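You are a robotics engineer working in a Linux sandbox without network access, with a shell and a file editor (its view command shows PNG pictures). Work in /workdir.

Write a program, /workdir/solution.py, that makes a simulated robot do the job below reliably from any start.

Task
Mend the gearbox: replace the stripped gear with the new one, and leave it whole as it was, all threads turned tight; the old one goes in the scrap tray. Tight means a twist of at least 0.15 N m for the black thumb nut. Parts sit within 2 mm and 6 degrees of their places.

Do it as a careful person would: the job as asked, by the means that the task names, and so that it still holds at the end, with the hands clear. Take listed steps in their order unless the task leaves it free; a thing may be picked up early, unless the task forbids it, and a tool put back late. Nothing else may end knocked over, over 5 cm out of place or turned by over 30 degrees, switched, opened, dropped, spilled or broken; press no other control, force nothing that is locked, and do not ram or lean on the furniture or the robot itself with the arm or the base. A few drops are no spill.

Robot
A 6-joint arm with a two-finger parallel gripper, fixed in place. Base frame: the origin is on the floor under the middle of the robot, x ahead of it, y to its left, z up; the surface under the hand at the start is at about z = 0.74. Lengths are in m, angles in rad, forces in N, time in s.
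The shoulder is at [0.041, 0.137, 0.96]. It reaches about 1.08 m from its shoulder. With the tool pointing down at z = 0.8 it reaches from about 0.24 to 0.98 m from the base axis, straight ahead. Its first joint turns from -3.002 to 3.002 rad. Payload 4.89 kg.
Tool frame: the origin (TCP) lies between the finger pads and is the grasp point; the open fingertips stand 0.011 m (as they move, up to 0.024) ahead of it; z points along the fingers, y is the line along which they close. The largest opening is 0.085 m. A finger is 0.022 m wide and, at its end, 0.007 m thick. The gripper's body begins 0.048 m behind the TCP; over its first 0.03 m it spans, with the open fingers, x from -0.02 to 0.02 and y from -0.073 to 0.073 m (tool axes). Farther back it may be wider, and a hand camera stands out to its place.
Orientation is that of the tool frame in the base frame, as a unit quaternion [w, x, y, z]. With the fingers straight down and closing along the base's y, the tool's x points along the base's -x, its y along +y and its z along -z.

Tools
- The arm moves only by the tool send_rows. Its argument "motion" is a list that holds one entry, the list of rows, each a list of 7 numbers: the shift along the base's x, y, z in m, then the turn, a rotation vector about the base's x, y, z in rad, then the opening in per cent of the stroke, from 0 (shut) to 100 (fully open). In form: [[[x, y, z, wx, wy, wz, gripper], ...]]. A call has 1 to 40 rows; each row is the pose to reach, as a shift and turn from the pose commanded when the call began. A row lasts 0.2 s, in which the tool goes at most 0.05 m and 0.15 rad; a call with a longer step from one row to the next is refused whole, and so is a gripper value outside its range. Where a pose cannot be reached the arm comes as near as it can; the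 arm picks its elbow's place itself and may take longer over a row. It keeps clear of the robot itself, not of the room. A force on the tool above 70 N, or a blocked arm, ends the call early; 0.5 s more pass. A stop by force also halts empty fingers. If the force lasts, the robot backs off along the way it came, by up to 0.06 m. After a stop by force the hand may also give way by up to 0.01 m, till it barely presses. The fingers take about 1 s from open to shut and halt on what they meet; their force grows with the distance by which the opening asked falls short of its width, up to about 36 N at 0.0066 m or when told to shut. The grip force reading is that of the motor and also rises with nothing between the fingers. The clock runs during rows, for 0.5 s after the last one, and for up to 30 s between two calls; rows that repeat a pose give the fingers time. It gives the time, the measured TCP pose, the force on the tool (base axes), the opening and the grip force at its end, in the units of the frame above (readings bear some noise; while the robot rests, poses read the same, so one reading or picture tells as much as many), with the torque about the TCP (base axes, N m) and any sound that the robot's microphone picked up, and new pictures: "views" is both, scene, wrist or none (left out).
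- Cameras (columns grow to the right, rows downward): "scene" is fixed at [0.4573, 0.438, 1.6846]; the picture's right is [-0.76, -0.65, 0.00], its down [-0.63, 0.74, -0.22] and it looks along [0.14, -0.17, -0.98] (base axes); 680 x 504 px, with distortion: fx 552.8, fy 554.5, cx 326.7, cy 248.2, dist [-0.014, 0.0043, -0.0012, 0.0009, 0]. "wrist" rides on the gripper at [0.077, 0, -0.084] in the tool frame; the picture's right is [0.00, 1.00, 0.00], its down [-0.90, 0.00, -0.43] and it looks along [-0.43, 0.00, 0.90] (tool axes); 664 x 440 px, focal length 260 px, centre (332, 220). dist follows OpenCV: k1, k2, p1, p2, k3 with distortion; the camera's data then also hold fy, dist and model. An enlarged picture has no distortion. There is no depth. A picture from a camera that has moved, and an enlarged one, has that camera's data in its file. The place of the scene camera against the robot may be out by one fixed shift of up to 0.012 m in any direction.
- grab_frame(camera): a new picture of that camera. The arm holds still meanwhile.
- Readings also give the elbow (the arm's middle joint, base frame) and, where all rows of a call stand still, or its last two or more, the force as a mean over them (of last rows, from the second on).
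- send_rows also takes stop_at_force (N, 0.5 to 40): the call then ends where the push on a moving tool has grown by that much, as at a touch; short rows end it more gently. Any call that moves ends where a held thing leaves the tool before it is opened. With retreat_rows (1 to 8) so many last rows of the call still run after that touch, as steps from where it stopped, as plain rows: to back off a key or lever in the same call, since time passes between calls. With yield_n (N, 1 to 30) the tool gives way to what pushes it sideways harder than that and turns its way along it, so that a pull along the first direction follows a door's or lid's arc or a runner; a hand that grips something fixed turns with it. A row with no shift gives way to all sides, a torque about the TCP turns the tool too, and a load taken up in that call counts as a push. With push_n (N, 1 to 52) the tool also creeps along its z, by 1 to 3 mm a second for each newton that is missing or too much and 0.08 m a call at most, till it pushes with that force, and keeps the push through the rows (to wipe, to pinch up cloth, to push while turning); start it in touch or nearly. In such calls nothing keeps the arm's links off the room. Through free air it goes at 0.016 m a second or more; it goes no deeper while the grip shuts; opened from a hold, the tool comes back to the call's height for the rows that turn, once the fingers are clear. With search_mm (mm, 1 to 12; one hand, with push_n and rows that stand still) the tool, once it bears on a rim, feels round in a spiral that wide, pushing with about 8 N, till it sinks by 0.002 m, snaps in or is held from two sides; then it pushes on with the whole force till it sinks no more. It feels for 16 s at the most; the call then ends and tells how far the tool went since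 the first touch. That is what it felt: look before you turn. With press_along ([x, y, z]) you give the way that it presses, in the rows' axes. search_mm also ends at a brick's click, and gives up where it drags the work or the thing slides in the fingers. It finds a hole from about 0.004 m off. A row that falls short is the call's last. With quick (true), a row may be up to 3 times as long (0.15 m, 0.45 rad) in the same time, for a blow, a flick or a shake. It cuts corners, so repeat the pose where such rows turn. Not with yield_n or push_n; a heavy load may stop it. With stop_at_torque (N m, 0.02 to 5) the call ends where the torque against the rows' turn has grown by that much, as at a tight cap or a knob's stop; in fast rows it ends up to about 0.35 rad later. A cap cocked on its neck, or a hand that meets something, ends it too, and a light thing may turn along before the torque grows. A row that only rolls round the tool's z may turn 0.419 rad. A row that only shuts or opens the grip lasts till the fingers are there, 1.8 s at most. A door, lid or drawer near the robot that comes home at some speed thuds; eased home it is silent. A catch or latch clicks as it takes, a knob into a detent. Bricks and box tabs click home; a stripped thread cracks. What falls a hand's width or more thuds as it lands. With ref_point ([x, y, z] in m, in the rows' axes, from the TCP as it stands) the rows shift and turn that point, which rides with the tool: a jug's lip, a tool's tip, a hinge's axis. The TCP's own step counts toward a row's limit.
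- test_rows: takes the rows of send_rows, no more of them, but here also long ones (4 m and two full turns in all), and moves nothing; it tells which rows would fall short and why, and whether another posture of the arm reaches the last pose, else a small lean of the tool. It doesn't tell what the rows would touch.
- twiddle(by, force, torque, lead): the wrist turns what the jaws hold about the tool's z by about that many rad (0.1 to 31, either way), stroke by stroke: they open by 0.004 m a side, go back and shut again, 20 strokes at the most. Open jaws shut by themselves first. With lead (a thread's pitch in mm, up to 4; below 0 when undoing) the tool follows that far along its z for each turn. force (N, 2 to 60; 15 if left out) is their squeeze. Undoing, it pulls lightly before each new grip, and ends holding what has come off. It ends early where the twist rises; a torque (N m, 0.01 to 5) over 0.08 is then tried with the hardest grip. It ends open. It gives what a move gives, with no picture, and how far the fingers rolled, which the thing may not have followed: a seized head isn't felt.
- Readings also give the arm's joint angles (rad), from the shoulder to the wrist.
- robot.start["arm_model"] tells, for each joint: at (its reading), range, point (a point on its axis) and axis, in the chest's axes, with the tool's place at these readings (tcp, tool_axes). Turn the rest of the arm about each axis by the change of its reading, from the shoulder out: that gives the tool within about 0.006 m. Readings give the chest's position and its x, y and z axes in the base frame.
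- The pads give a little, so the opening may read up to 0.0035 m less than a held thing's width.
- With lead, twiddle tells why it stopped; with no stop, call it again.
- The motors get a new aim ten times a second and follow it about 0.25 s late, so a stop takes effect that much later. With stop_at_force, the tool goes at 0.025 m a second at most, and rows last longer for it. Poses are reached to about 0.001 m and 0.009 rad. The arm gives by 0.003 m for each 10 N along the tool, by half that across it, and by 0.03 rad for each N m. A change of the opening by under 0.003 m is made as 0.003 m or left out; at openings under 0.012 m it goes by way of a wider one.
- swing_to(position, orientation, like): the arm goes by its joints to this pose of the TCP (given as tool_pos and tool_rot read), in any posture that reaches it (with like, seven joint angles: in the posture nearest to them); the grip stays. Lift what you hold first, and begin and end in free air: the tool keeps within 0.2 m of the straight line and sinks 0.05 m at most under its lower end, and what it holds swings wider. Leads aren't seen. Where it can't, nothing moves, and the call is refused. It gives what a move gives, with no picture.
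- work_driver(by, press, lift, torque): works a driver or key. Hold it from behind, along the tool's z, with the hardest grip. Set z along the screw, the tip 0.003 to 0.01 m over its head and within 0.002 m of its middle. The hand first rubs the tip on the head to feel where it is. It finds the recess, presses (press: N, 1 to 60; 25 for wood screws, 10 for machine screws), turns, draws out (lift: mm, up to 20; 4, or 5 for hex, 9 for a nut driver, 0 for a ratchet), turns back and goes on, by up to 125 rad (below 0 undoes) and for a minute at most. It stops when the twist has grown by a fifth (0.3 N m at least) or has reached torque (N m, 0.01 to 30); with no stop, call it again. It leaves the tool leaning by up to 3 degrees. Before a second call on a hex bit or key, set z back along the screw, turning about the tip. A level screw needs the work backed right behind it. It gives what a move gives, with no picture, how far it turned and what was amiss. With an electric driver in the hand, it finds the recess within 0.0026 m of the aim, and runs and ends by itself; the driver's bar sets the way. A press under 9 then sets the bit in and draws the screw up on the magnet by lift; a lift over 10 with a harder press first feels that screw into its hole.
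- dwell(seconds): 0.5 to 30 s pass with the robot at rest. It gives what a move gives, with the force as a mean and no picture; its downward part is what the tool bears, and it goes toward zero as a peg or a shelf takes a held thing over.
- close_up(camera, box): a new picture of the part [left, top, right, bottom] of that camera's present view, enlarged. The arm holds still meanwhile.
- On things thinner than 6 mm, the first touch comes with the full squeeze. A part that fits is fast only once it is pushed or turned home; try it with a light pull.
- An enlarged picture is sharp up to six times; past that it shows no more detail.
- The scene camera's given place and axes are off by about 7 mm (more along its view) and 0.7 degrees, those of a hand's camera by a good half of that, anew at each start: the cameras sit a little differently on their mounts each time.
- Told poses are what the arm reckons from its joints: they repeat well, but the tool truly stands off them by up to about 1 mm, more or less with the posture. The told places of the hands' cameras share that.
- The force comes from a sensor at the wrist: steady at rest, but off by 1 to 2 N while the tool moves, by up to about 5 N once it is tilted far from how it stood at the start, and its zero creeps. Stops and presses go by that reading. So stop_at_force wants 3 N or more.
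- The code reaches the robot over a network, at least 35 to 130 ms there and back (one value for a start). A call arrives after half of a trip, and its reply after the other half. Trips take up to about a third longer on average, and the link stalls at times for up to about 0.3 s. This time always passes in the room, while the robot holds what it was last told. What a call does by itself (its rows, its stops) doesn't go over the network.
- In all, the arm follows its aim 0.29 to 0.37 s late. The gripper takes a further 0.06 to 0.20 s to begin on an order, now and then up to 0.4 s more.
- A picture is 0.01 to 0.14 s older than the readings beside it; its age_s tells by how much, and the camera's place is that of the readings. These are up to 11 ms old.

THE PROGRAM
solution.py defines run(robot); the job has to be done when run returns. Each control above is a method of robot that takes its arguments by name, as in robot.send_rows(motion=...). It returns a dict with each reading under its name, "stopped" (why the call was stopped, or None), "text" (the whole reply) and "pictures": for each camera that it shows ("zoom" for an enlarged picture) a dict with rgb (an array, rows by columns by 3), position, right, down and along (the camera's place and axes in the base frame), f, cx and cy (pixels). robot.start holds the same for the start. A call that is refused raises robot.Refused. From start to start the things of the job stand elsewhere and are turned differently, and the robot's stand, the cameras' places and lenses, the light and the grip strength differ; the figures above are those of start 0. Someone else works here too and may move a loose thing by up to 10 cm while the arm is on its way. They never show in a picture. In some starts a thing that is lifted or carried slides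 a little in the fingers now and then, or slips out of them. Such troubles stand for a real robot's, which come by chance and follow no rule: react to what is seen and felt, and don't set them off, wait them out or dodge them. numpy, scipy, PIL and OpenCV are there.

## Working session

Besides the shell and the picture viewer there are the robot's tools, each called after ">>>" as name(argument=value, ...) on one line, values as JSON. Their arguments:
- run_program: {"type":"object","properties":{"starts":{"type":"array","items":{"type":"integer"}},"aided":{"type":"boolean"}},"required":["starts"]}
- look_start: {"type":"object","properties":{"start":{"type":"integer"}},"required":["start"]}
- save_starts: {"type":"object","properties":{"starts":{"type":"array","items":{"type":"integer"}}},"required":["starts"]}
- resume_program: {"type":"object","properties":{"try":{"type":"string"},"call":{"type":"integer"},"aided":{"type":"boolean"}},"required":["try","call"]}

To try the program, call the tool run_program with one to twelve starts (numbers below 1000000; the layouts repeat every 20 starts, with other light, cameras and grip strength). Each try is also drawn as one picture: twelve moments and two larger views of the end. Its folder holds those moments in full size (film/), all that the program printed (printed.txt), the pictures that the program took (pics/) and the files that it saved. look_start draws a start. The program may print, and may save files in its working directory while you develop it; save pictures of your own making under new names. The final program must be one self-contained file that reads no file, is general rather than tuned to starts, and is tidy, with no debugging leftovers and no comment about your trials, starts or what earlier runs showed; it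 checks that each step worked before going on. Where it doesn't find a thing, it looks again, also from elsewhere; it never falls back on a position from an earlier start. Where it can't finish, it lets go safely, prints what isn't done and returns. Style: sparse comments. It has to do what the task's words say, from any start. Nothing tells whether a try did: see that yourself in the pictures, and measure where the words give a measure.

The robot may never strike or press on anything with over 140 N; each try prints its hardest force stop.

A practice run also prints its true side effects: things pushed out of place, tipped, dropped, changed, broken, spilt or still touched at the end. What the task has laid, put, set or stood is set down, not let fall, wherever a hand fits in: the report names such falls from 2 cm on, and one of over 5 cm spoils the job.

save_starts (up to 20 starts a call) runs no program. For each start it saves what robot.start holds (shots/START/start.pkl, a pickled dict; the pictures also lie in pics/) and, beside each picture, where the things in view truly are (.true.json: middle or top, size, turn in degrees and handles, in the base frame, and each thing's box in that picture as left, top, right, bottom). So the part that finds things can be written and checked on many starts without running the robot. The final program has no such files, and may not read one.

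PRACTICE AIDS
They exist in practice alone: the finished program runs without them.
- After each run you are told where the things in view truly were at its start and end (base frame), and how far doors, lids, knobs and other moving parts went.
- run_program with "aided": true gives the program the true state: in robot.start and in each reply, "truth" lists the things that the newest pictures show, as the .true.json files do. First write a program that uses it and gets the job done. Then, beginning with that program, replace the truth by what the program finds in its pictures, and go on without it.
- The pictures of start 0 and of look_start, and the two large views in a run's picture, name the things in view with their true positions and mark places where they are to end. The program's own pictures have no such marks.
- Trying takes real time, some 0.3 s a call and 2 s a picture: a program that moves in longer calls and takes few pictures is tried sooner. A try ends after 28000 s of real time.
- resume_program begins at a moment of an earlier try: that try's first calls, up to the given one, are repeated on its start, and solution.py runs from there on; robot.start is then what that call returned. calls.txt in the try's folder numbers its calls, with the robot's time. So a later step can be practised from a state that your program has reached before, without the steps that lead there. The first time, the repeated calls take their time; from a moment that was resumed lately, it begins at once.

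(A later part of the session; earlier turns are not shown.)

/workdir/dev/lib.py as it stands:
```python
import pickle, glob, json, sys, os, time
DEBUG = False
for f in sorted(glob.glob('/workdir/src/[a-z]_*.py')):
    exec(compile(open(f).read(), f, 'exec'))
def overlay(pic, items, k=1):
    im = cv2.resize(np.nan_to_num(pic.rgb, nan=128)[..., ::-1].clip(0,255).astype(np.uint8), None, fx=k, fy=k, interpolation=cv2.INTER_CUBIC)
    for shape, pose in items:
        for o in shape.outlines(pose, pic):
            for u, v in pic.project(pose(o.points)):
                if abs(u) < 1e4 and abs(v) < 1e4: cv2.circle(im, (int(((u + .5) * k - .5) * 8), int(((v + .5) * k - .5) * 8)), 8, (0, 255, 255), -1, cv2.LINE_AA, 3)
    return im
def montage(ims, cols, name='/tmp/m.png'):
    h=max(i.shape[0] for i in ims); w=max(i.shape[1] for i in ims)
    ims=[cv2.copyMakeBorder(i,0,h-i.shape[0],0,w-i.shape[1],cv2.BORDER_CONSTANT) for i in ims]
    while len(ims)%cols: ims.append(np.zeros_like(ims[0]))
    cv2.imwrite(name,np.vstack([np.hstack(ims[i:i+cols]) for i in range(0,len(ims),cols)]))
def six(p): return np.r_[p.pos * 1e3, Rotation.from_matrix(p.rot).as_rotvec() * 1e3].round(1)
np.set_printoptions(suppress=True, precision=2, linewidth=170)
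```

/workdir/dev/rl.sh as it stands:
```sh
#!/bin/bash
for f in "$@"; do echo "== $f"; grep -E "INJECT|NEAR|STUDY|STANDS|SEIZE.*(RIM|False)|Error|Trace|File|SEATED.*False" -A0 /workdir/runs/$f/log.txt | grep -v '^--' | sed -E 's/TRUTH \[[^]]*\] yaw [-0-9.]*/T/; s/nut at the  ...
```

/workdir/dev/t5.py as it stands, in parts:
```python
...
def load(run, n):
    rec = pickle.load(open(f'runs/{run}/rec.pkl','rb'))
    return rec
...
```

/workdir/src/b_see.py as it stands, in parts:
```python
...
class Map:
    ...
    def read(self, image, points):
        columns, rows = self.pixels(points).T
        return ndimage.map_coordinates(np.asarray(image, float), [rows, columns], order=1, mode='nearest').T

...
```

>>> run_program(starts=[60,61,62], aided=true)

```text
start 60: the program ran to its end; ended at 1989 s after 1011 calls; force stops 0; side effects: none; picture: runs/018_start60/film.png
truly, at the start (base frame, m): new gear middle [0.605, 0.108, 0.757], turned -41.0 degrees; blue gear middle [0.667, 0.29, 0.806], turned -90.0 degrees; red drum gear middle [0.667, 0.253, 0.813], turned -90.0 degrees; top bar middle [0.667, 0.3, 0.824], turned -90.0 degrees; black thumb nut middle [0.667, 0.39, 0.834], turned -90.0 degrees; black thumb nut middle [0.667, 0.21, 0.834], turned -90.0 degrees; stripped gear middle [0.668, 0.326, 0.799], turned -90.0 degrees; scrap top [0.692, 0.545, 0.753], turned -90.0 degrees
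truly, at the end (base frame, m): new gear middle [0.666, 0.326, 0.799], turned 21.0 degrees; blue gear middle [0.666, 0.29, 0.806], turned -91.0 degrees; red drum gear middle [0.666, 0.253, 0.813], turned -62.0 degrees; top bar middle [0.666, 0.3, 0.824], turned -90.0 degrees; black thumb nut middle [0.666, 0.39, 0.834], turned -1.0 degrees; black thumb nut middle [0.666, 0.21, 0.834], turned -69.0 degrees; stripped gear middle [0.692, 0.546, 0.761], turned -91.0 degrees; scrap top [0.692, 0.545, 0.753], turned -90.0 degrees; motor pinion middle [0.666, 0.363, 0.794], turned to -0.0 degrees (shut 0.0, open 360.0); gearbox frame middle [0.666, 0.3, 0.793], turned -90.0 degrees; gearbox project board middle [0.682, 0.3, 0.75], turned -90.0 degrees; gearbox leaflet middle [0.95, 0.3, 0.873], turned -90.0 degrees; scrap tray middle [0.692, 0.545, 0.759], turned -90.0 degrees
truly, parts that move: motor pinion turns from 0 (shut) to 360 (open) degrees: -0 at the start, -0 to -0 on the way, -0 at the end
The nut at the drum end slipped out of the fingers.
The nut at the motor end slipped out of the fingers.
The nut at the motor end slipped out of the fingers.
The red gear slipped out of the fingers.
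The red gear slipped out of the fingers.
The blue gear slipped out of the fingers.
The new gear slipped out of the fingers.
The nut at the drum end slipped out of the fingers.
The nut at the drum end is tight at 0.32 N m after 6.0 turns.
The nut at the motor end is tight at 0.34 N m after 6.0 turns.
The gearbox is mended.

start 61: the program ran to its end; ended at 492 s after 264 calls; force stops 0; side effects: none; picture: runs/018_start61/film.png
truly, at the start (base frame, m): new gear middle [0.678, 0.177, 0.757], turned -164.0 degrees; blue gear middle [0.617, 0.39, 0.806], turned -90.0 degrees; red drum gear middle [0.617, 0.354, 0.813], turned -90.0 degrees; top bar middle [0.617, 0.4, 0.824], turned -90.0 degrees; black thumb nut middle [0.617, 0.49, 0.834], turned -90.0 degrees; black thumb nut middle [0.617, 0.31, 0.834], turned -90.0 degrees; stripped gear middle [0.618, 0.427, 0.799], turned -90.0 degrees; scrap top [0.642, 0.645, 0.753], turned -90.0 degrees; teal club t-shirt middle [0.619, -0.131, 0.772], its own corners (two of the hem, then the upper outer ends) [[0.615, -0.052, 0.741], [0.623, -0.124, 0.741], [0.521, -0.18, 0.741], [0.696, -0.076, 0.741]], the middle of its top edge [0.597, -0.215, 0.745], 20% lying open
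truly, at the end (base frame, m): new gear middle [0.678, 0.177, 0.757], turned -164.0 degrees; blue gear middle [0.617, 0.39, 0.806], turned -90.0 degrees; red drum gear middle [0.617, 0.354, 0.813], turned -90.0 degrees; top bar middle [0.617, 0.4, 0.824], turned -90.0 degrees; black thumb nut middle [0.3, 0.606, 0.752], turned -37.0 degrees; black thumb nut middle [0.508, 0.25, 0.756], turned -92.0 degrees; stripped gear middle [0.618, 0.427, 0.799], turned -90.0 degrees; scrap top [0.642, 0.645, 0.753], turned -90.0 degrees; motor pinion middle [0.617, 0.463, 0.794], turned to -0.0 degrees (shut 0.0, open 360.0); gearbox frame middle [0.617, 0.4, 0.793], turned -90.0 degrees; gearbox project board middle [0.632, 0.4, 0.75], turned -90.0 degrees; gearbox leaflet middle [0.9, 0.4, 0.873], turned -90.0 degrees; scrap tray middle [0.642, 0.645, 0.759], turned -90.0 degrees
truly, parts that move: motor pinion turns from 0 (shut) to 360 (open) degrees: -0 at the start, -0 to -0 on the way, -0 at the end
The nut at the motor end slipped out of the fingers.
The nut at the motor end slipped out of the fingers.
Stopped: the nut at the motor end is not in sight. Not done: take off the nut at the motor end; take off the top bar; take off the red gear; take off the blue gear; put the stripped gear in the scrap tray; fit the new gear; fit the blue gear; fit the red gear; fit the top bar; screw on and tighten the nut at the drum end; screw on and tighten the nut at the motor end; check the work.

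start 62: the program ran to its end; ended at 2021 s after 1048 calls; force stops 0; side effects: none; picture: runs/018_start62/film.png
truly, at the start (base frame, m): new gear middle [0.58, 0.076, 0.757], turned 70.0 degrees; blue gear middle [0.617, 0.29, 0.806], turned -90.0 degrees; red drum gear middle [0.617, 0.254, 0.813], turned -90.0 degrees; top bar middle [0.617, 0.3, 0.824], turned -90.0 degrees; black thumb nut middle [0.617, 0.39, 0.834], turned -90.0 degrees; black thumb nut middle [0.617, 0.21, 0.834], turned -90.0 degrees; stripped gear middle [0.618, 0.327, 0.799], turned -90.0 degrees; scrap top [0.588, 0.477, 0.753], turned -88.0 degrees; gearbox frame middle [0.617, 0.3, 0.793], turned -90.0 degrees; motor pinion middle [0.617, 0.363, 0.794], turned to -0.0 degrees (shut 0.0, open 360.0); gearbox project board middle [0.632, 0.3, 0.75], turned -90.0 degrees; gearbox leaflet middle [0.9, 0.3, 0.873], turned -90.0 degrees; scrap tray middle [0.588, 0.477, 0.759], turned -88.0 degrees; teal club t-shirt middle [0.619, -0.231, 0.772], its own corners (two of the hem, then the upper outer ends) [[0.615, -0.152, 0.741], [0.623, -0.224, 0.741], [0.521, -0.28, 0.741], [0.696, -0.176, 0.741]], the middle of its top edge [0.597, -0.315, 0.745], 20% lying open
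truly, at the end (base frame, m): new gear middle [0.618, 0.327, 0.799], turned -88.0 degrees; blue gear middle [0.618, 0.29, 0.806], turned 130.0 degrees; red drum gear middle [0.618, 0.254, 0.813], turned 60.0 degrees; top bar middle [0.618, 0.3, 0.824], turned -90.0 degrees; black thumb nut middle [0.618, 0.39, 0.834], turned -48.0 degrees; black thumb nut middle [0.617, 0.21, 0.834], turned -121.0 degrees; stripped gear middle [0.587, 0.476, 0.761], turned -115.0 degrees; scrap top [0.585, 0.476, 0.753], turned -90.0 degrees; motor pinion middle [0.618, 0.363, 0.794], turned to 27.2 degrees (shut 0.0, open 360.0); gearbox frame middle [0.618, 0.3, 0.793], turned -90.0 degrees; gearbox project board middle [0.632, 0.3, 0.75], turned -90.0 degrees; scrap tray middle [0.585, 0.476, 0.759], turned -90.0 degrees; gearbox leaflet middle [0.9, 0.3, 0.873], turned -90.0 degrees
truly, parts that move: motor pinion turns from 0 (shut) to 360 (open) degrees: -0 at the start, -1.5 to 27.2 on the way, 27.2 at the end
The nut at the drum end slipped out of the fingers.
The nut at the motor end slipped out of the fingers.
The nut at the motor end slipped out of the fingers.
The red gear slipped out of the fingers.
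The red gear slipped out of the fingers.
The red gear slipped out of the fingers.
The blue gear slipped out of the fingers.
The blue gear slipped out of the fingers.
The blue gear slipped out of the fingers.
The stripped gear slipped out of the fingers.
The stripped gear slipped out of the fingers.
The new gear slipped out of the fingers.
The nut at the drum end is tight at 0.37 N m after 6.0 turns.
The nut at the motor end is tight at 0.35 N m after 6.0 turns.
The gearbox is mended.
```

```bash
cd /workdir; dev/rl.sh 018_start60 018_start61 018_start62 | grep -v -E "NEAR .* (-?0\.[0-9]+) tilt" | sed -E 's/guess off [0-9]+ //' | grep -v STANDS | cut -c1-120; grep -c "NEAR" runs/018*/log.txt
```

```text
== 018_start60
[56 115s] INJECT nut taking off 0.09
[92 177s] NEAR nut 1.86 tilt 1 T tilt 0 err [-0.5, -0.4, -0.8]
[94 181s] STUDY nut at [90, 0, 84] tilt 1
[143 284s] INJECT nut taking off 0.44
[163 314s] NEAR nut 1.95 tilt 178 T tilt 180 err [-1.2, -0.4, -1.1]
[165 318s] STUDY nut at [-82, -67, 14] tilt 178
[169 332s] SEIZE nut RIM True yaw -73 pitch -3 roll 1 at [-83, -64, 25] width 0.024
[182 354s] NEAR nut 1.94 tilt 179 T tilt 180 err [-0.6, -0.6, -0.9]
[184 358s] STUDY nut at [250, 67, 14] tilt 179
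[189 375s] SEIZE nut RIM True yaw -3 pitch 66 roll 1 at [234, 69, 21] width 0.024
[205 402s] NEAR nut 1.80 tilt 3 T tilt 0 err [-1.3, 0.2, -0.4]
[207 406s] STUDY nut at [205, 87, 0] tilt 3
[213 422s] INJECT nut fitting 0.82
[233 452s] NEAR nut 1.33 tilt 157 T tilt 154 err [-0.2, -0.5, -0.5]
[235 462s] STUDY nut at [-84, -25, 30] tilt 157
[240 476s] SEIZE nut RIM True yaw 86 pitch 17 roll 5 at [-85, -32, 42] width 0.024
[254 501s] NEAR nut 1.94 tilt 180 T tilt 180 err [-0.6, -0.7, -0.7]
[256 505s] STUDY nut at [250, 67, 14] tilt 180
[261 522s] SEIZE nut RIM True yaw 138 pitch 65 roll -0 at [262, 57, 21] width 0.0244
[277 554s] NEAR nut 1.81 tilt 3 T tilt 0 err [0.0, -0.4, -0.1]
[279 558s] STUDY nut at [207, 89, 1] tilt 3
[330 637s] NEAR top bar 1.65 tilt 5 T tilt 6 err [-0.4, -0.2, -1.0]
[332 651s] STUDY top bar at [0, 2, 81] tilt 5
[336 659s] SEIZE top bar RIM True yaw -1 pitch 0 roll 2 at [32, 2, 99] width 0.024
[349 685s] NEAR top bar 1.80 tilt 1 T tilt 0 err [-1.1, -0.1, 0.1]
[351 690s] STUDY top bar at [170, 87, 1] tilt 1
[374 736s] INJECT red gear taking off 0.12
[384 749s] NEAR red gear 1.98 tilt 180 T tilt 180 err [-0.8, -0.1, -0.6]
[392 761s] NEAR red gear 1.97 tilt 180 T tilt 180 err [-0.9, -0.2, -0.7]
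[394 767s] STUDY red gear at [31, 72, 16] tilt 180
[398 782s] SEIZE red gear RIM True yaw 65 pitch -0 roll -0 at [31, 72, 28] width 0.0548
[411 804s] NEAR red gear 1.95 tilt 179 T tilt 180 err [-1.0, 0.1, -0.9]
[413 808s] STUDY red gear at [191, 108, 16] tilt 179
[418 826s] SEIZE red gear RIM True yaw 151 pitch 65 roll -0 at [202, 102, 20] width 0.0548
[434 858s] NEAR red gear 2.05 tilt 0 T tilt 0 err [-0.8, 0.4, -1.5]
[442 870s] NEAR red gear 2.12 tilt 0 T tilt 0 err [-0.6, 0.2, -1.4]
[444 876s] STUDY red gear at [212, 71, -1] tilt 0
[450 893s] INJECT red gear fitting 0.91
[460 908s] NEAR red gear 2.13 tilt 0 T tilt 0 err [-0.9, -0.3, -1.2]
[468 921s] NEAR red gear 2.10 tilt 0 T tilt 0 err [-1.0, -0.3, -1.4]
[470 926s] STUDY red gear at [86, 98, 0] tilt 0
[493 972s] INJECT blue gear taking off 0.43
[503 987s] NEAR blue gear 1.66 tilt 178 T tilt 180 err [-0.2, 0.2, -0.8]
[511 1009s] NEAR blue gear 1.95 tilt 180 T tilt 180 err [0.1, 0.1, -0.8]
[513 1014s] STUDY blue gear at [-90, 154, 16] tilt 180
[517 1029s] SEIZE blue gear RIM True yaw -66 pitch -0 roll 0 at [-89, 154, 27] width 0.0548
[530 1050s] NEAR blue gear 1.94 tilt 180 T tilt 180 err [-0.9, -0.7, -0.6]
[532 1055s] STUDY blue gear at [190, 107, 16] tilt 180
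[537 1073s] SEIZE blue gear RIM True yaw -1 pitch 65 roll -0 at [178, 107, 20] width 0.0552
[553 1100s] NEAR blue gear 1.96 tilt 0 T tilt 0 err [-0.3, -0.0, -1.5]
[561 1112s] NEAR blue gear 1.96 tilt 0 T tilt 0 err [-0.4, -0.0, -1.3]
[563 1116s] STUDY blue gear at [213, 68, 0] tilt 0
[605 1197s] INJECT new gear fitting 0.86
[657 1329s] NEAR new gear 1.98 tilt 178 T tilt 178 err [-1.3, -0.2, -0.4]
[659 1334s] STUDY new gear at [80, -59, 16] tilt 178
[663 1349s] SEIZE new gear RIM True yaw -83 pitch -2 roll 0 at [80, -60, 28] width 0.0548
[676 1371s] NEAR new gear 1.97 tilt 180 T tilt 180 err [-0.7, -0.4, -1.0]
[678 1377s] STUDY new gear at [190, 108, 16] tilt 180
[683 1394s] SEIZE new gear RIM True yaw 1 pitch 65 roll 0 at [177, 108, 20] width 0.0552
[699 1421s] NEAR new gear 1.87 tilt 0 T tilt 0 err [-0.4, -0.3, -1.5]
[701 1427s] STUDY new gear at [210, 71, -1] tilt 0
[779 1572s] INJECT nut fitting 0.61
[825 1644s] STUDY nut at [152, -57, 14] tilt 94
[830 1659s] SEIZE nut RIM True yaw -102 pitch -24 roll 1 at [149, -73, 29] width 0.0248
[846 1690s] NEAR nut 1.83 tilt 1 T tilt 0 err [-0.8, -0.4, -0.6]
[848 1694s] STUDY nut at [151, 88, 0] tilt 1
== 018_start61
[99 204s] INJECT nut taking off 0.34
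[119 232s] NEAR nut 1.87 tilt 179 T tilt 180 err [0.3, 0.3, -0.4]
[121 236s] STUDY nut at [-155, -37, 14] tilt 179
[126 248s] SEIZE nut RIM False yaw 57 pitch 66 roll -1 at [-164, -50, 20] width 0.0387
[137 262s] NEAR nut 1.88 tilt 179 T tilt 180 err [0.0, 0.1, -0.0]
[139 266s] STUDY nut at [-155, -37, 14] tilt 179
[144 282s] SEIZE nut RIM True yaw 44 pitch 64 roll -0 at [-167, -48, 21] width 0.0249
[160 311s] NEAR nut 1.77 tilt 2 T tilt 0 err [0.0, -0.1, 0.4]
[162 315s] STUDY nut at [166, 97, 0] tilt 2
[168 330s] INJECT nut fitting 0.65
== 018_start62
[70 132s] NEAR nut 1.86 tilt 1 T tilt 0 err [0.5, 0.3, 0.7]
[72 135s] STUDY nut at [150, -110, 1] tilt 1
[121 245s] INJECT nut taking off 0.56
[141 274s] NEAR nut 1.88 tilt 176 T tilt 180 err [-0.4, 0.4, -0.4]
[143 278s] STUDY nut at [-90, -75, 14] tilt 176
[146 287s] SEIZE nut RIM False yaw 32 pitch 62 roll 2 at [-105, -82, 22] width 0.0389
[156 301s] NEAR nut 1.90 tilt 178 T tilt 180 err [-0.6, 0.3, -0.5]
[158 305s] STUDY nut at [-90, -75, 14] tilt 178
[174 332s] NEAR nut 1.86 tilt 179 T tilt 180 err [0.2, -0.4, -0.2]
[176 336s] STUDY nut at [-90, -76, 14] tilt 179
[179 345s] SEIZE nut RIM False yaw 7 pitch 65 roll 1 at [-106, -77, 21] width 0.0391
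[189 359s] NEAR nut 1.88 tilt 178 T tilt 180 err [0.5, -0.2, -0.1]
[191 363s] STUDY nut at [-90, -76, 14] tilt 178
[194 372s] SEIZE nut RIM False yaw 19 pitch 65 roll -2 at [-104, -82, 22] width 0.0384
[204 386s] NEAR nut 1.88 tilt 175 T tilt 180 err [0.1, -0.4, -0.6]
[206 391s] STUDY nut at [-90, -75, 14] tilt 175
[210 405s] SEIZE nut RIM True yaw -53 pitch -6 roll 3 at [-91, -73, 26] width 0.0245
[225 431s] NEAR nut 1.92 tilt 179 T tilt 180 err [-0.1, -0.2, -0.3]
[227 435s] STUDY nut at [214, 69, 14] tilt 179
[230 445s] SEIZE nut RIM False yaw 1 pitch 65 roll 1 at [198, 69, 21] width 0.0391
[240 457s] NEAR nut 1.95 tilt 179 T tilt 180 err [-0.2, 0.1, -0.6]
[242 461s] STUDY nut at [214, 69, 14] tilt 179
[247 479s] SEIZE nut RIM True yaw 147 pitch 64 roll -0 at [228, 61, 21] width 0.024
[263 511s] NEAR nut 1.82 tilt 2 T tilt 0 err [0.8, 0.2, 0.3]
[265 515s] STUDY nut at [212, 72, 1] tilt 2
[271 527s] SEIZE nut  False yaw 7 pitch 0 roll 0 at [212, 72, 26] width 0.036
[290 551s] NEAR nut 1.83 tilt 1 T tilt 0 err [0.4, 0.5, 0.6]
[292 555s] STUDY nut at [177, 134, 1] tilt 1
[332 628s] INJECT red gear taking off 0.52
[342 642s] NEAR red gear 1.85 tilt 17 T tilt 18 err [-0.1, -0.2, -0.6]
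[350 658s] NEAR red gear 2.00 tilt 17 T tilt 18 err [-0.2, -0.1, -0.7]
[352 664s] STUDY red gear at [47, 54, 8] tilt 17
[356 679s] SEIZE red gear RIM True yaw -98 pitch 2 roll -2 at [48, 60, 24] width 0.0547
[371 703s] NEAR red gear 2.00 tilt 13 T tilt 14 err [-0.4, -0.2, -0.1]
[373 708s] STUDY red gear at [194, 68, 6] tilt 13
[377 724s] SEIZE red gear RIM True yaw -97 pitch -2 roll -2 at [194, 68, 23] width 0.0547
[387 735s] NEAR red gear 2.06 tilt 0 T tilt 0 err [0.5, 0.4, -0.3]
[389 741s] STUDY red gear at [177, 72, 0] tilt 0
[395 757s] INJECT red gear fitting 0.67
[405 772s] NEAR red gear 2.05 tilt 0 T tilt 0 err [0.4, -0.1, -0.6]
[413 785s] NEAR red gear 2.09 tilt 0 T tilt 0 err [0.5, -0.3, -0.5]
[415 790s] STUDY red gear at [95, 96, 0] tilt 0
[438 835s] INJECT blue gear taking off 0.17
[458 864s] NEAR blue gear 1.94 tilt 18 T tilt 18 err [-0.2, -0.1, -0.6]
[460 870s] STUDY blue gear at [79, 89, 8] tilt 18
[464 885s] SEIZE blue gear RIM True yaw 146 pitch -2 roll -2 at [80, 89, 25] width 0.0547
[479 912s] NEAR blue gear 1.85 tilt 13 T tilt 14 err [-0.3, -0.5, -0.3]
[481 917s] STUDY blue gear at [194, 68, 6] tilt 13
[485 932s] SEIZE blue gear RIM True yaw -96 pitch -2 roll -1 at [193, 69, 23] width 0.0547
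[500 956s] NEAR blue gear 1.85 tilt 14 T tilt 14 err [-0.0, 0.3, -0.0]
[502 961s] STUDY blue gear at [193, 68, 6] tilt 14
[506 976s] SEIZE blue gear RIM True yaw -83 pitch -2 roll 2 at [194, 68, 23] width 0.0547
[521 999s] NEAR blue gear 1.93 tilt 0 T tilt 0 err [0.5, 0.2, -0.4]
[523 1004s] STUDY blue gear at [195, 74, 0] tilt 0
[529 1020s] INJECT blue gear fitting 0.87
[539 1035s] NEAR blue gear 1.61 tilt 6 T tilt 6 err [0.5, 0.8, -0.7]
[547 1056s] NEAR blue gear 1.93 tilt 6 T tilt 6 err [0.2, 0.4, -0.4]
[549 1060s] STUDY blue gear at [5, 101, 3] tilt 6
[553 1075s] SEIZE blue gear RIM True yaw -162 pitch -1 roll -1 at [4, 101, 21] width 0.0552
[566 1098s] NEAR blue gear 1.83 tilt 13 T tilt 14 err [-0.3, -0.4, -0.2]
[568 1104s] STUDY blue gear at [194, 68, 6] tilt 13
[572 1119s] SEIZE blue gear RIM True yaw -97 pitch -2 roll -2 at [193, 69, 23] width 0.0547
[586 1141s] NEAR blue gear 1.94 tilt 0 T tilt 0 err [0.0, -0.4, -0.9]
[594 1153s] NEAR blue gear 1.94 tilt 0 T tilt 0 err [-0.1, -0.3, -0.5]
[596 1157s] STUDY blue gear at [219, 69, 0] tilt 0
[619 1202s] INJECT stripped gear taking off 0.45
[671 1296s] NEAR stripped gear 1.03 tilt 79 T tilt 82 err [-1.0, -0.1, -0.4]
[673 1312s] STUDY stripped gear at [-82, -6, 58] tilt 79
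[678 1324s] SEIZE stripped gear RIM True yaw 4 pitch -29 roll -7 at [-72, -7, 71] width 0.0523
[691 1339s] NEAR stripped gear 1.84 tilt 0 T tilt 0 err [-0.6, 0.1, -0.6]
[699 1354s] NEAR stripped gear 1.86 tilt 0 T tilt 0 err [-0.8, 0.4, -0.7]
[701 1359s] STUDY stripped gear at [157, 50, -1] tilt 0
[726 1409s] INJECT new gear fitting 0.93
[764 1501s] NEAR new gear 1.97 tilt 177 T tilt 178 err [0.6, 0.3, 0.1]
[766 1506s] STUDY new gear at [77, -57, 16] tilt 177
[770 1520s] SEIZE new gear RIM True yaw -88 pitch 2 roll -0 at [76, -57, 27] width 0.0547
[783 1542s] NEAR new gear 1.95 tilt 180 T tilt 179 err [0.0, 0.1, 0.0]
[785 1547s] STUDY new gear at [194, 69, 16] tilt 180
[790 1564s] SEIZE new gear RIM True yaw 152 pitch 65 roll -0 at [205, 64, 20] width 0.0552
[806 1595s] NEAR new gear 1.87 tilt 0 T tilt 0 err [0.3, 0.5, -0.5]
[814 1608s] NEAR new gear 1.89 tilt 0 T tilt 0 err [0.1, 0.3, -0.9]
[816 1613s] STUDY new gear at [224, 72, -1] tilt 0
runs/018_start60/log.txt:39
runs/018_start61/log.txt:14
runs/018_start62/log.txt:42
```

```bash
cd /workdir; grep -E "^\[(229|230|244|245|146|179|194) .*rows" runs/018_start62/log.txt | cut -c1-260; grep -E "^\[(12[0-9]|14[0-9]|16[0-9]|17[0-5]) .*(rows 2|rows 1[0-9])" runs/018_start61/log.txt | cut -c1-200 | head -5; grep -E "^\[16[0-5] " runs/018_start62/log.txt | cut -c1-200 | head -12
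cat >> dev/lib.py <<'E'
def shot(run, n):
    rec = pickle.load(open(f'/workdir/runs/{run}/rec.pkl','rb'))
    fs = sorted(glob.glob(f'/workdir/runs/{run}/pics/*_zoom.png'), key=lambda f: int(f.split('/')[-1].split('_')[0]))
    return cv2.imread(fs[sum(r[0] == 'close_up' for r in rec[:n]) - 1])
E
python3 -c "
exec(open('dev/lib.py').read())
montage([shot('018_start62',367),shot('018_start62',373),shot('018_start61',172),cv2.imread('runs/018_start61/pics/000_scene.png')[:440,:664]],2)"
```

```text
[146 287s]   rows 23 [0.0, -0.0, -112.8] -0.0 46 {'stop_at_force': 8} -> [0.5352, 0.4052, 0.7761] [1.3, -1.3, 2.1] -0.13 0.0389 -0.935 stopped in row 23: the force on the tool changed by as much as was asked; the commanded pose now lies on the r 
[179 345s]   rows 23 [0.2, -0.1, -113.9] 0.0 46 {'stop_at_force': 8} -> [0.5404, 0.406, 0.7808] [1.2, -1.5, 3.2] -0.09 0.0391 -0.508 stopped in row 23: the force on the tool changed by as much as was asked; the commanded pose now lies on the r 
[194 372s]   rows 23 [0.1, 0.1, -113.3] -0.0 46 {'stop_at_force': 8} -> [0.5351, 0.4046, 0.774] [0.8, -0.8, 1.8] -0.06 0.0384 -0.763 stopped in row 23: the force on the tool changed by as much as was asked; the commanded pose now lies on the r 
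[229 439s]   rows 3 [0.1, 0.2, 0.0] -0.02 46 {'quick': True} -> [0.6869, 0.1027, 0.8844] [1.7, -0.8, -0.7] -0.17 0.0389 -0.972  
[230 445s]   rows 23 [0.0, -0.2, -114.2] -0.0 46 {'stop_at_force': 8} -> [0.6874, 0.1017, 0.7714] [1.6, -0.6, 0.2] -0.18 0.0391 -0.963 stopped in row 23: the force on the tool changed by as much as was asked; the commanded pose now lies on the r 
[244 466s]   rows 3 [0.1, 0.2, 0.1] 0.0 46 {'quick': True} -> [0.6777, 0.0735, 0.8835] [-2.2, -2.6, -1.6] -0.09 0.0384 1.77  
[245 472s]   rows 23 [0.1, -0.3, -114.1] -0.0 46 {'stop_at_force': 8} -> [0.6782, 0.072, 0.7697] [-2.9, -1.8, -0.6] -0.19 0.0384 1.782  
[124 245s]   rows 23 [0.1, 0.1, -114.4] 0.0 46 {'stop_at_force': 8} -> [0.5664, 0.5636, 0.7853] [-2.5, -0.7, 0.2] 0.29 0.0387 -1.721  ["out of reach, approached as far as the arm can: row 21 (row 21: 
[142 275s]   rows 23 [-0.0, 0.0, -113.8] -0.0 46 {'stop_at_force': 8} -> [0.569, 0.5668, 0.7699] [-2.2, -0.4, 0.0] 0.27 0.0387 -1.185  
[144 282s]   rows 24 [0.0, 0.0, 115.7] 0.0 0 {'stop_at_force': 12} -> [0.5685, 0.5664, 0.8859] [-2.5, -0.7, -0.6] 0.28 0.0249 -1.185  
[146 287s]   rows 10 [142.5, -340.6, -0.0] -0.74 0 {} -> [0.7113, 0.2257, 0.8858] [-0.6, 0.6, -0.1] 0.0 0.0249 -1.45  
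[148 294s]   rows 21 [0.0, 0.0, -101.0] 0.0 0 {'stop_at_force': 7} -> [0.7114, 0.2261, 0.7847] [-0.5, 0.3, 1.0] 0.05 0.0249 -1.815  
[160 308s]   rows 3 [0.1, -0.0, 0.1] -0.04 46 {'quick': True} -> [0.5384, 0.4053, 0.8831] [1.6, -0.7, -0.3] -0.14 0.0384 -0.674  
[161 314s]   rows 23 [0.2, 0.0, -112.0] -0.0 46 {'stop_at_force': 8} -> [0.539, 0.4055, 0.7728] [1.5, -0.4, 0.6] -0.12 0.0384 -0.667  
[162 315s]   rows 1 [0.0, 0.0, 0.0] 0.0 0 {} -> [0.5394, 0.4059, 0.7728] [2.6, 0.0, 2.7] -0.17 0.0245 -0.667  
[162 315s] >> lift nut at the motor end
[163 320s]   rows 24 [0.0, 0.0, 115.8] 0.0 0 {'stop_at_force': 12} -> [0.5391, 0.4052, 0.864] [1.3, -1.0, -1.7] -0.09 0.0 -0.668 stopped in row 20: the held thing left the tool; the commanded pose is 
[164 320s]   rows 1 [0.0, 0.0, 0.0] 0.0 0 {} -> [0.5391, 0.4052, 0.8642] [1.4, -1.0, -1.3] -0.1 0.0 -0.668  
[164 320s] >> pick nut at the motor end
[165 322s]   rows 2 [0.0, 0.0, 19.8] 0.0 0 {} -> [0.5392, 0.4052, 0.8836] [2.0, -0.4, -0.9] -0.18 0.0 -0.668  
```

View /tmp/m.png

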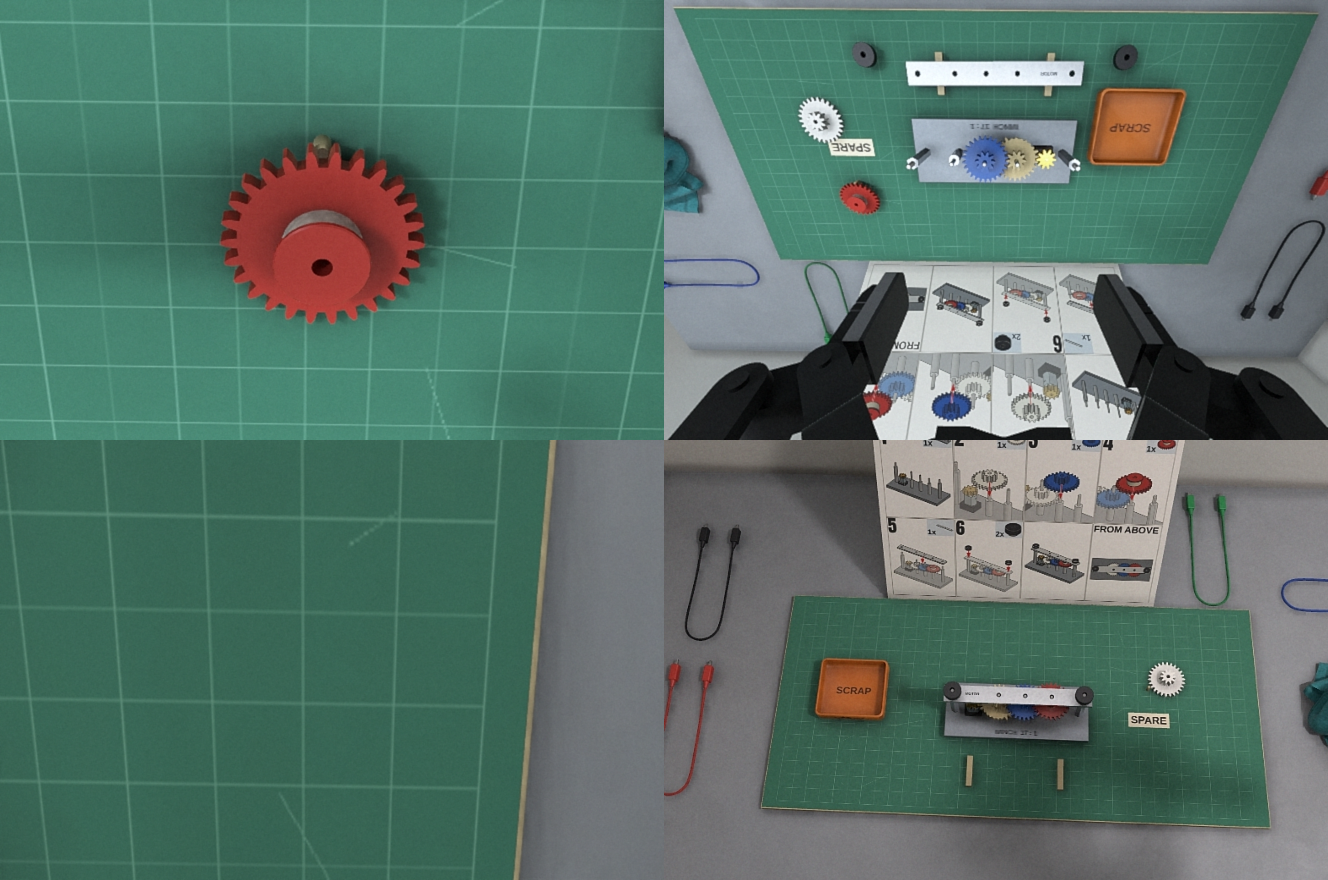

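```bash
cd /workdir; python3 -c "
import pickle
r=pickle.load(open('runs/018_start61/rec.pkl','rb'))
for n in (123,124,125,126,142): print(n, r[n-1][2]['joint angles'], r[n-1][2]['tool_pos'], [l for l in r[n-1][2]['text'].split('\n') if 'reach' in l])
s=pickle.load(open('shots/1/start.pkl','rb')); print(s['arm_model']['range'])
"
```

```text
123 [0.948, 0.904, 0.0, 1.347, 2.398, 2.683, -1.723] [0.5663, 0.5634, 0.8837] []
124 [0.949, 1.068, 0.0, 1.326, 2.538, 2.684, -1.721] [0.5664, 0.5636, 0.7853] ["out of reach, approached as far as the arm can: row 21 (row 21: the arm would meet the robot's body; short by 0.006 m and 0.0 rad)"]
125 [0.949, 1.072, 0.0, 1.326, 2.546, 2.691, -1.721] [0.5663, 0.5636, 0.7852] []
126 [0.949, 1.072, 0.0, 1.326, 2.546, 2.691, -1.721] [0.5663, 0.5636, 0.7852] []
142 [0.944, 1.131, 0.0, 1.07, 1.859, 2.656, -1.185] [0.569, 0.5668, 0.7699] []
[[-2.96706, 2.96706], [-1.65806, 1.95477], [0.0, 0.0], [0.03491, 2.86234], [-1.15192, 4.76475], [-2.96706, 2.96706], [-3.05433, 3.05433]]
```

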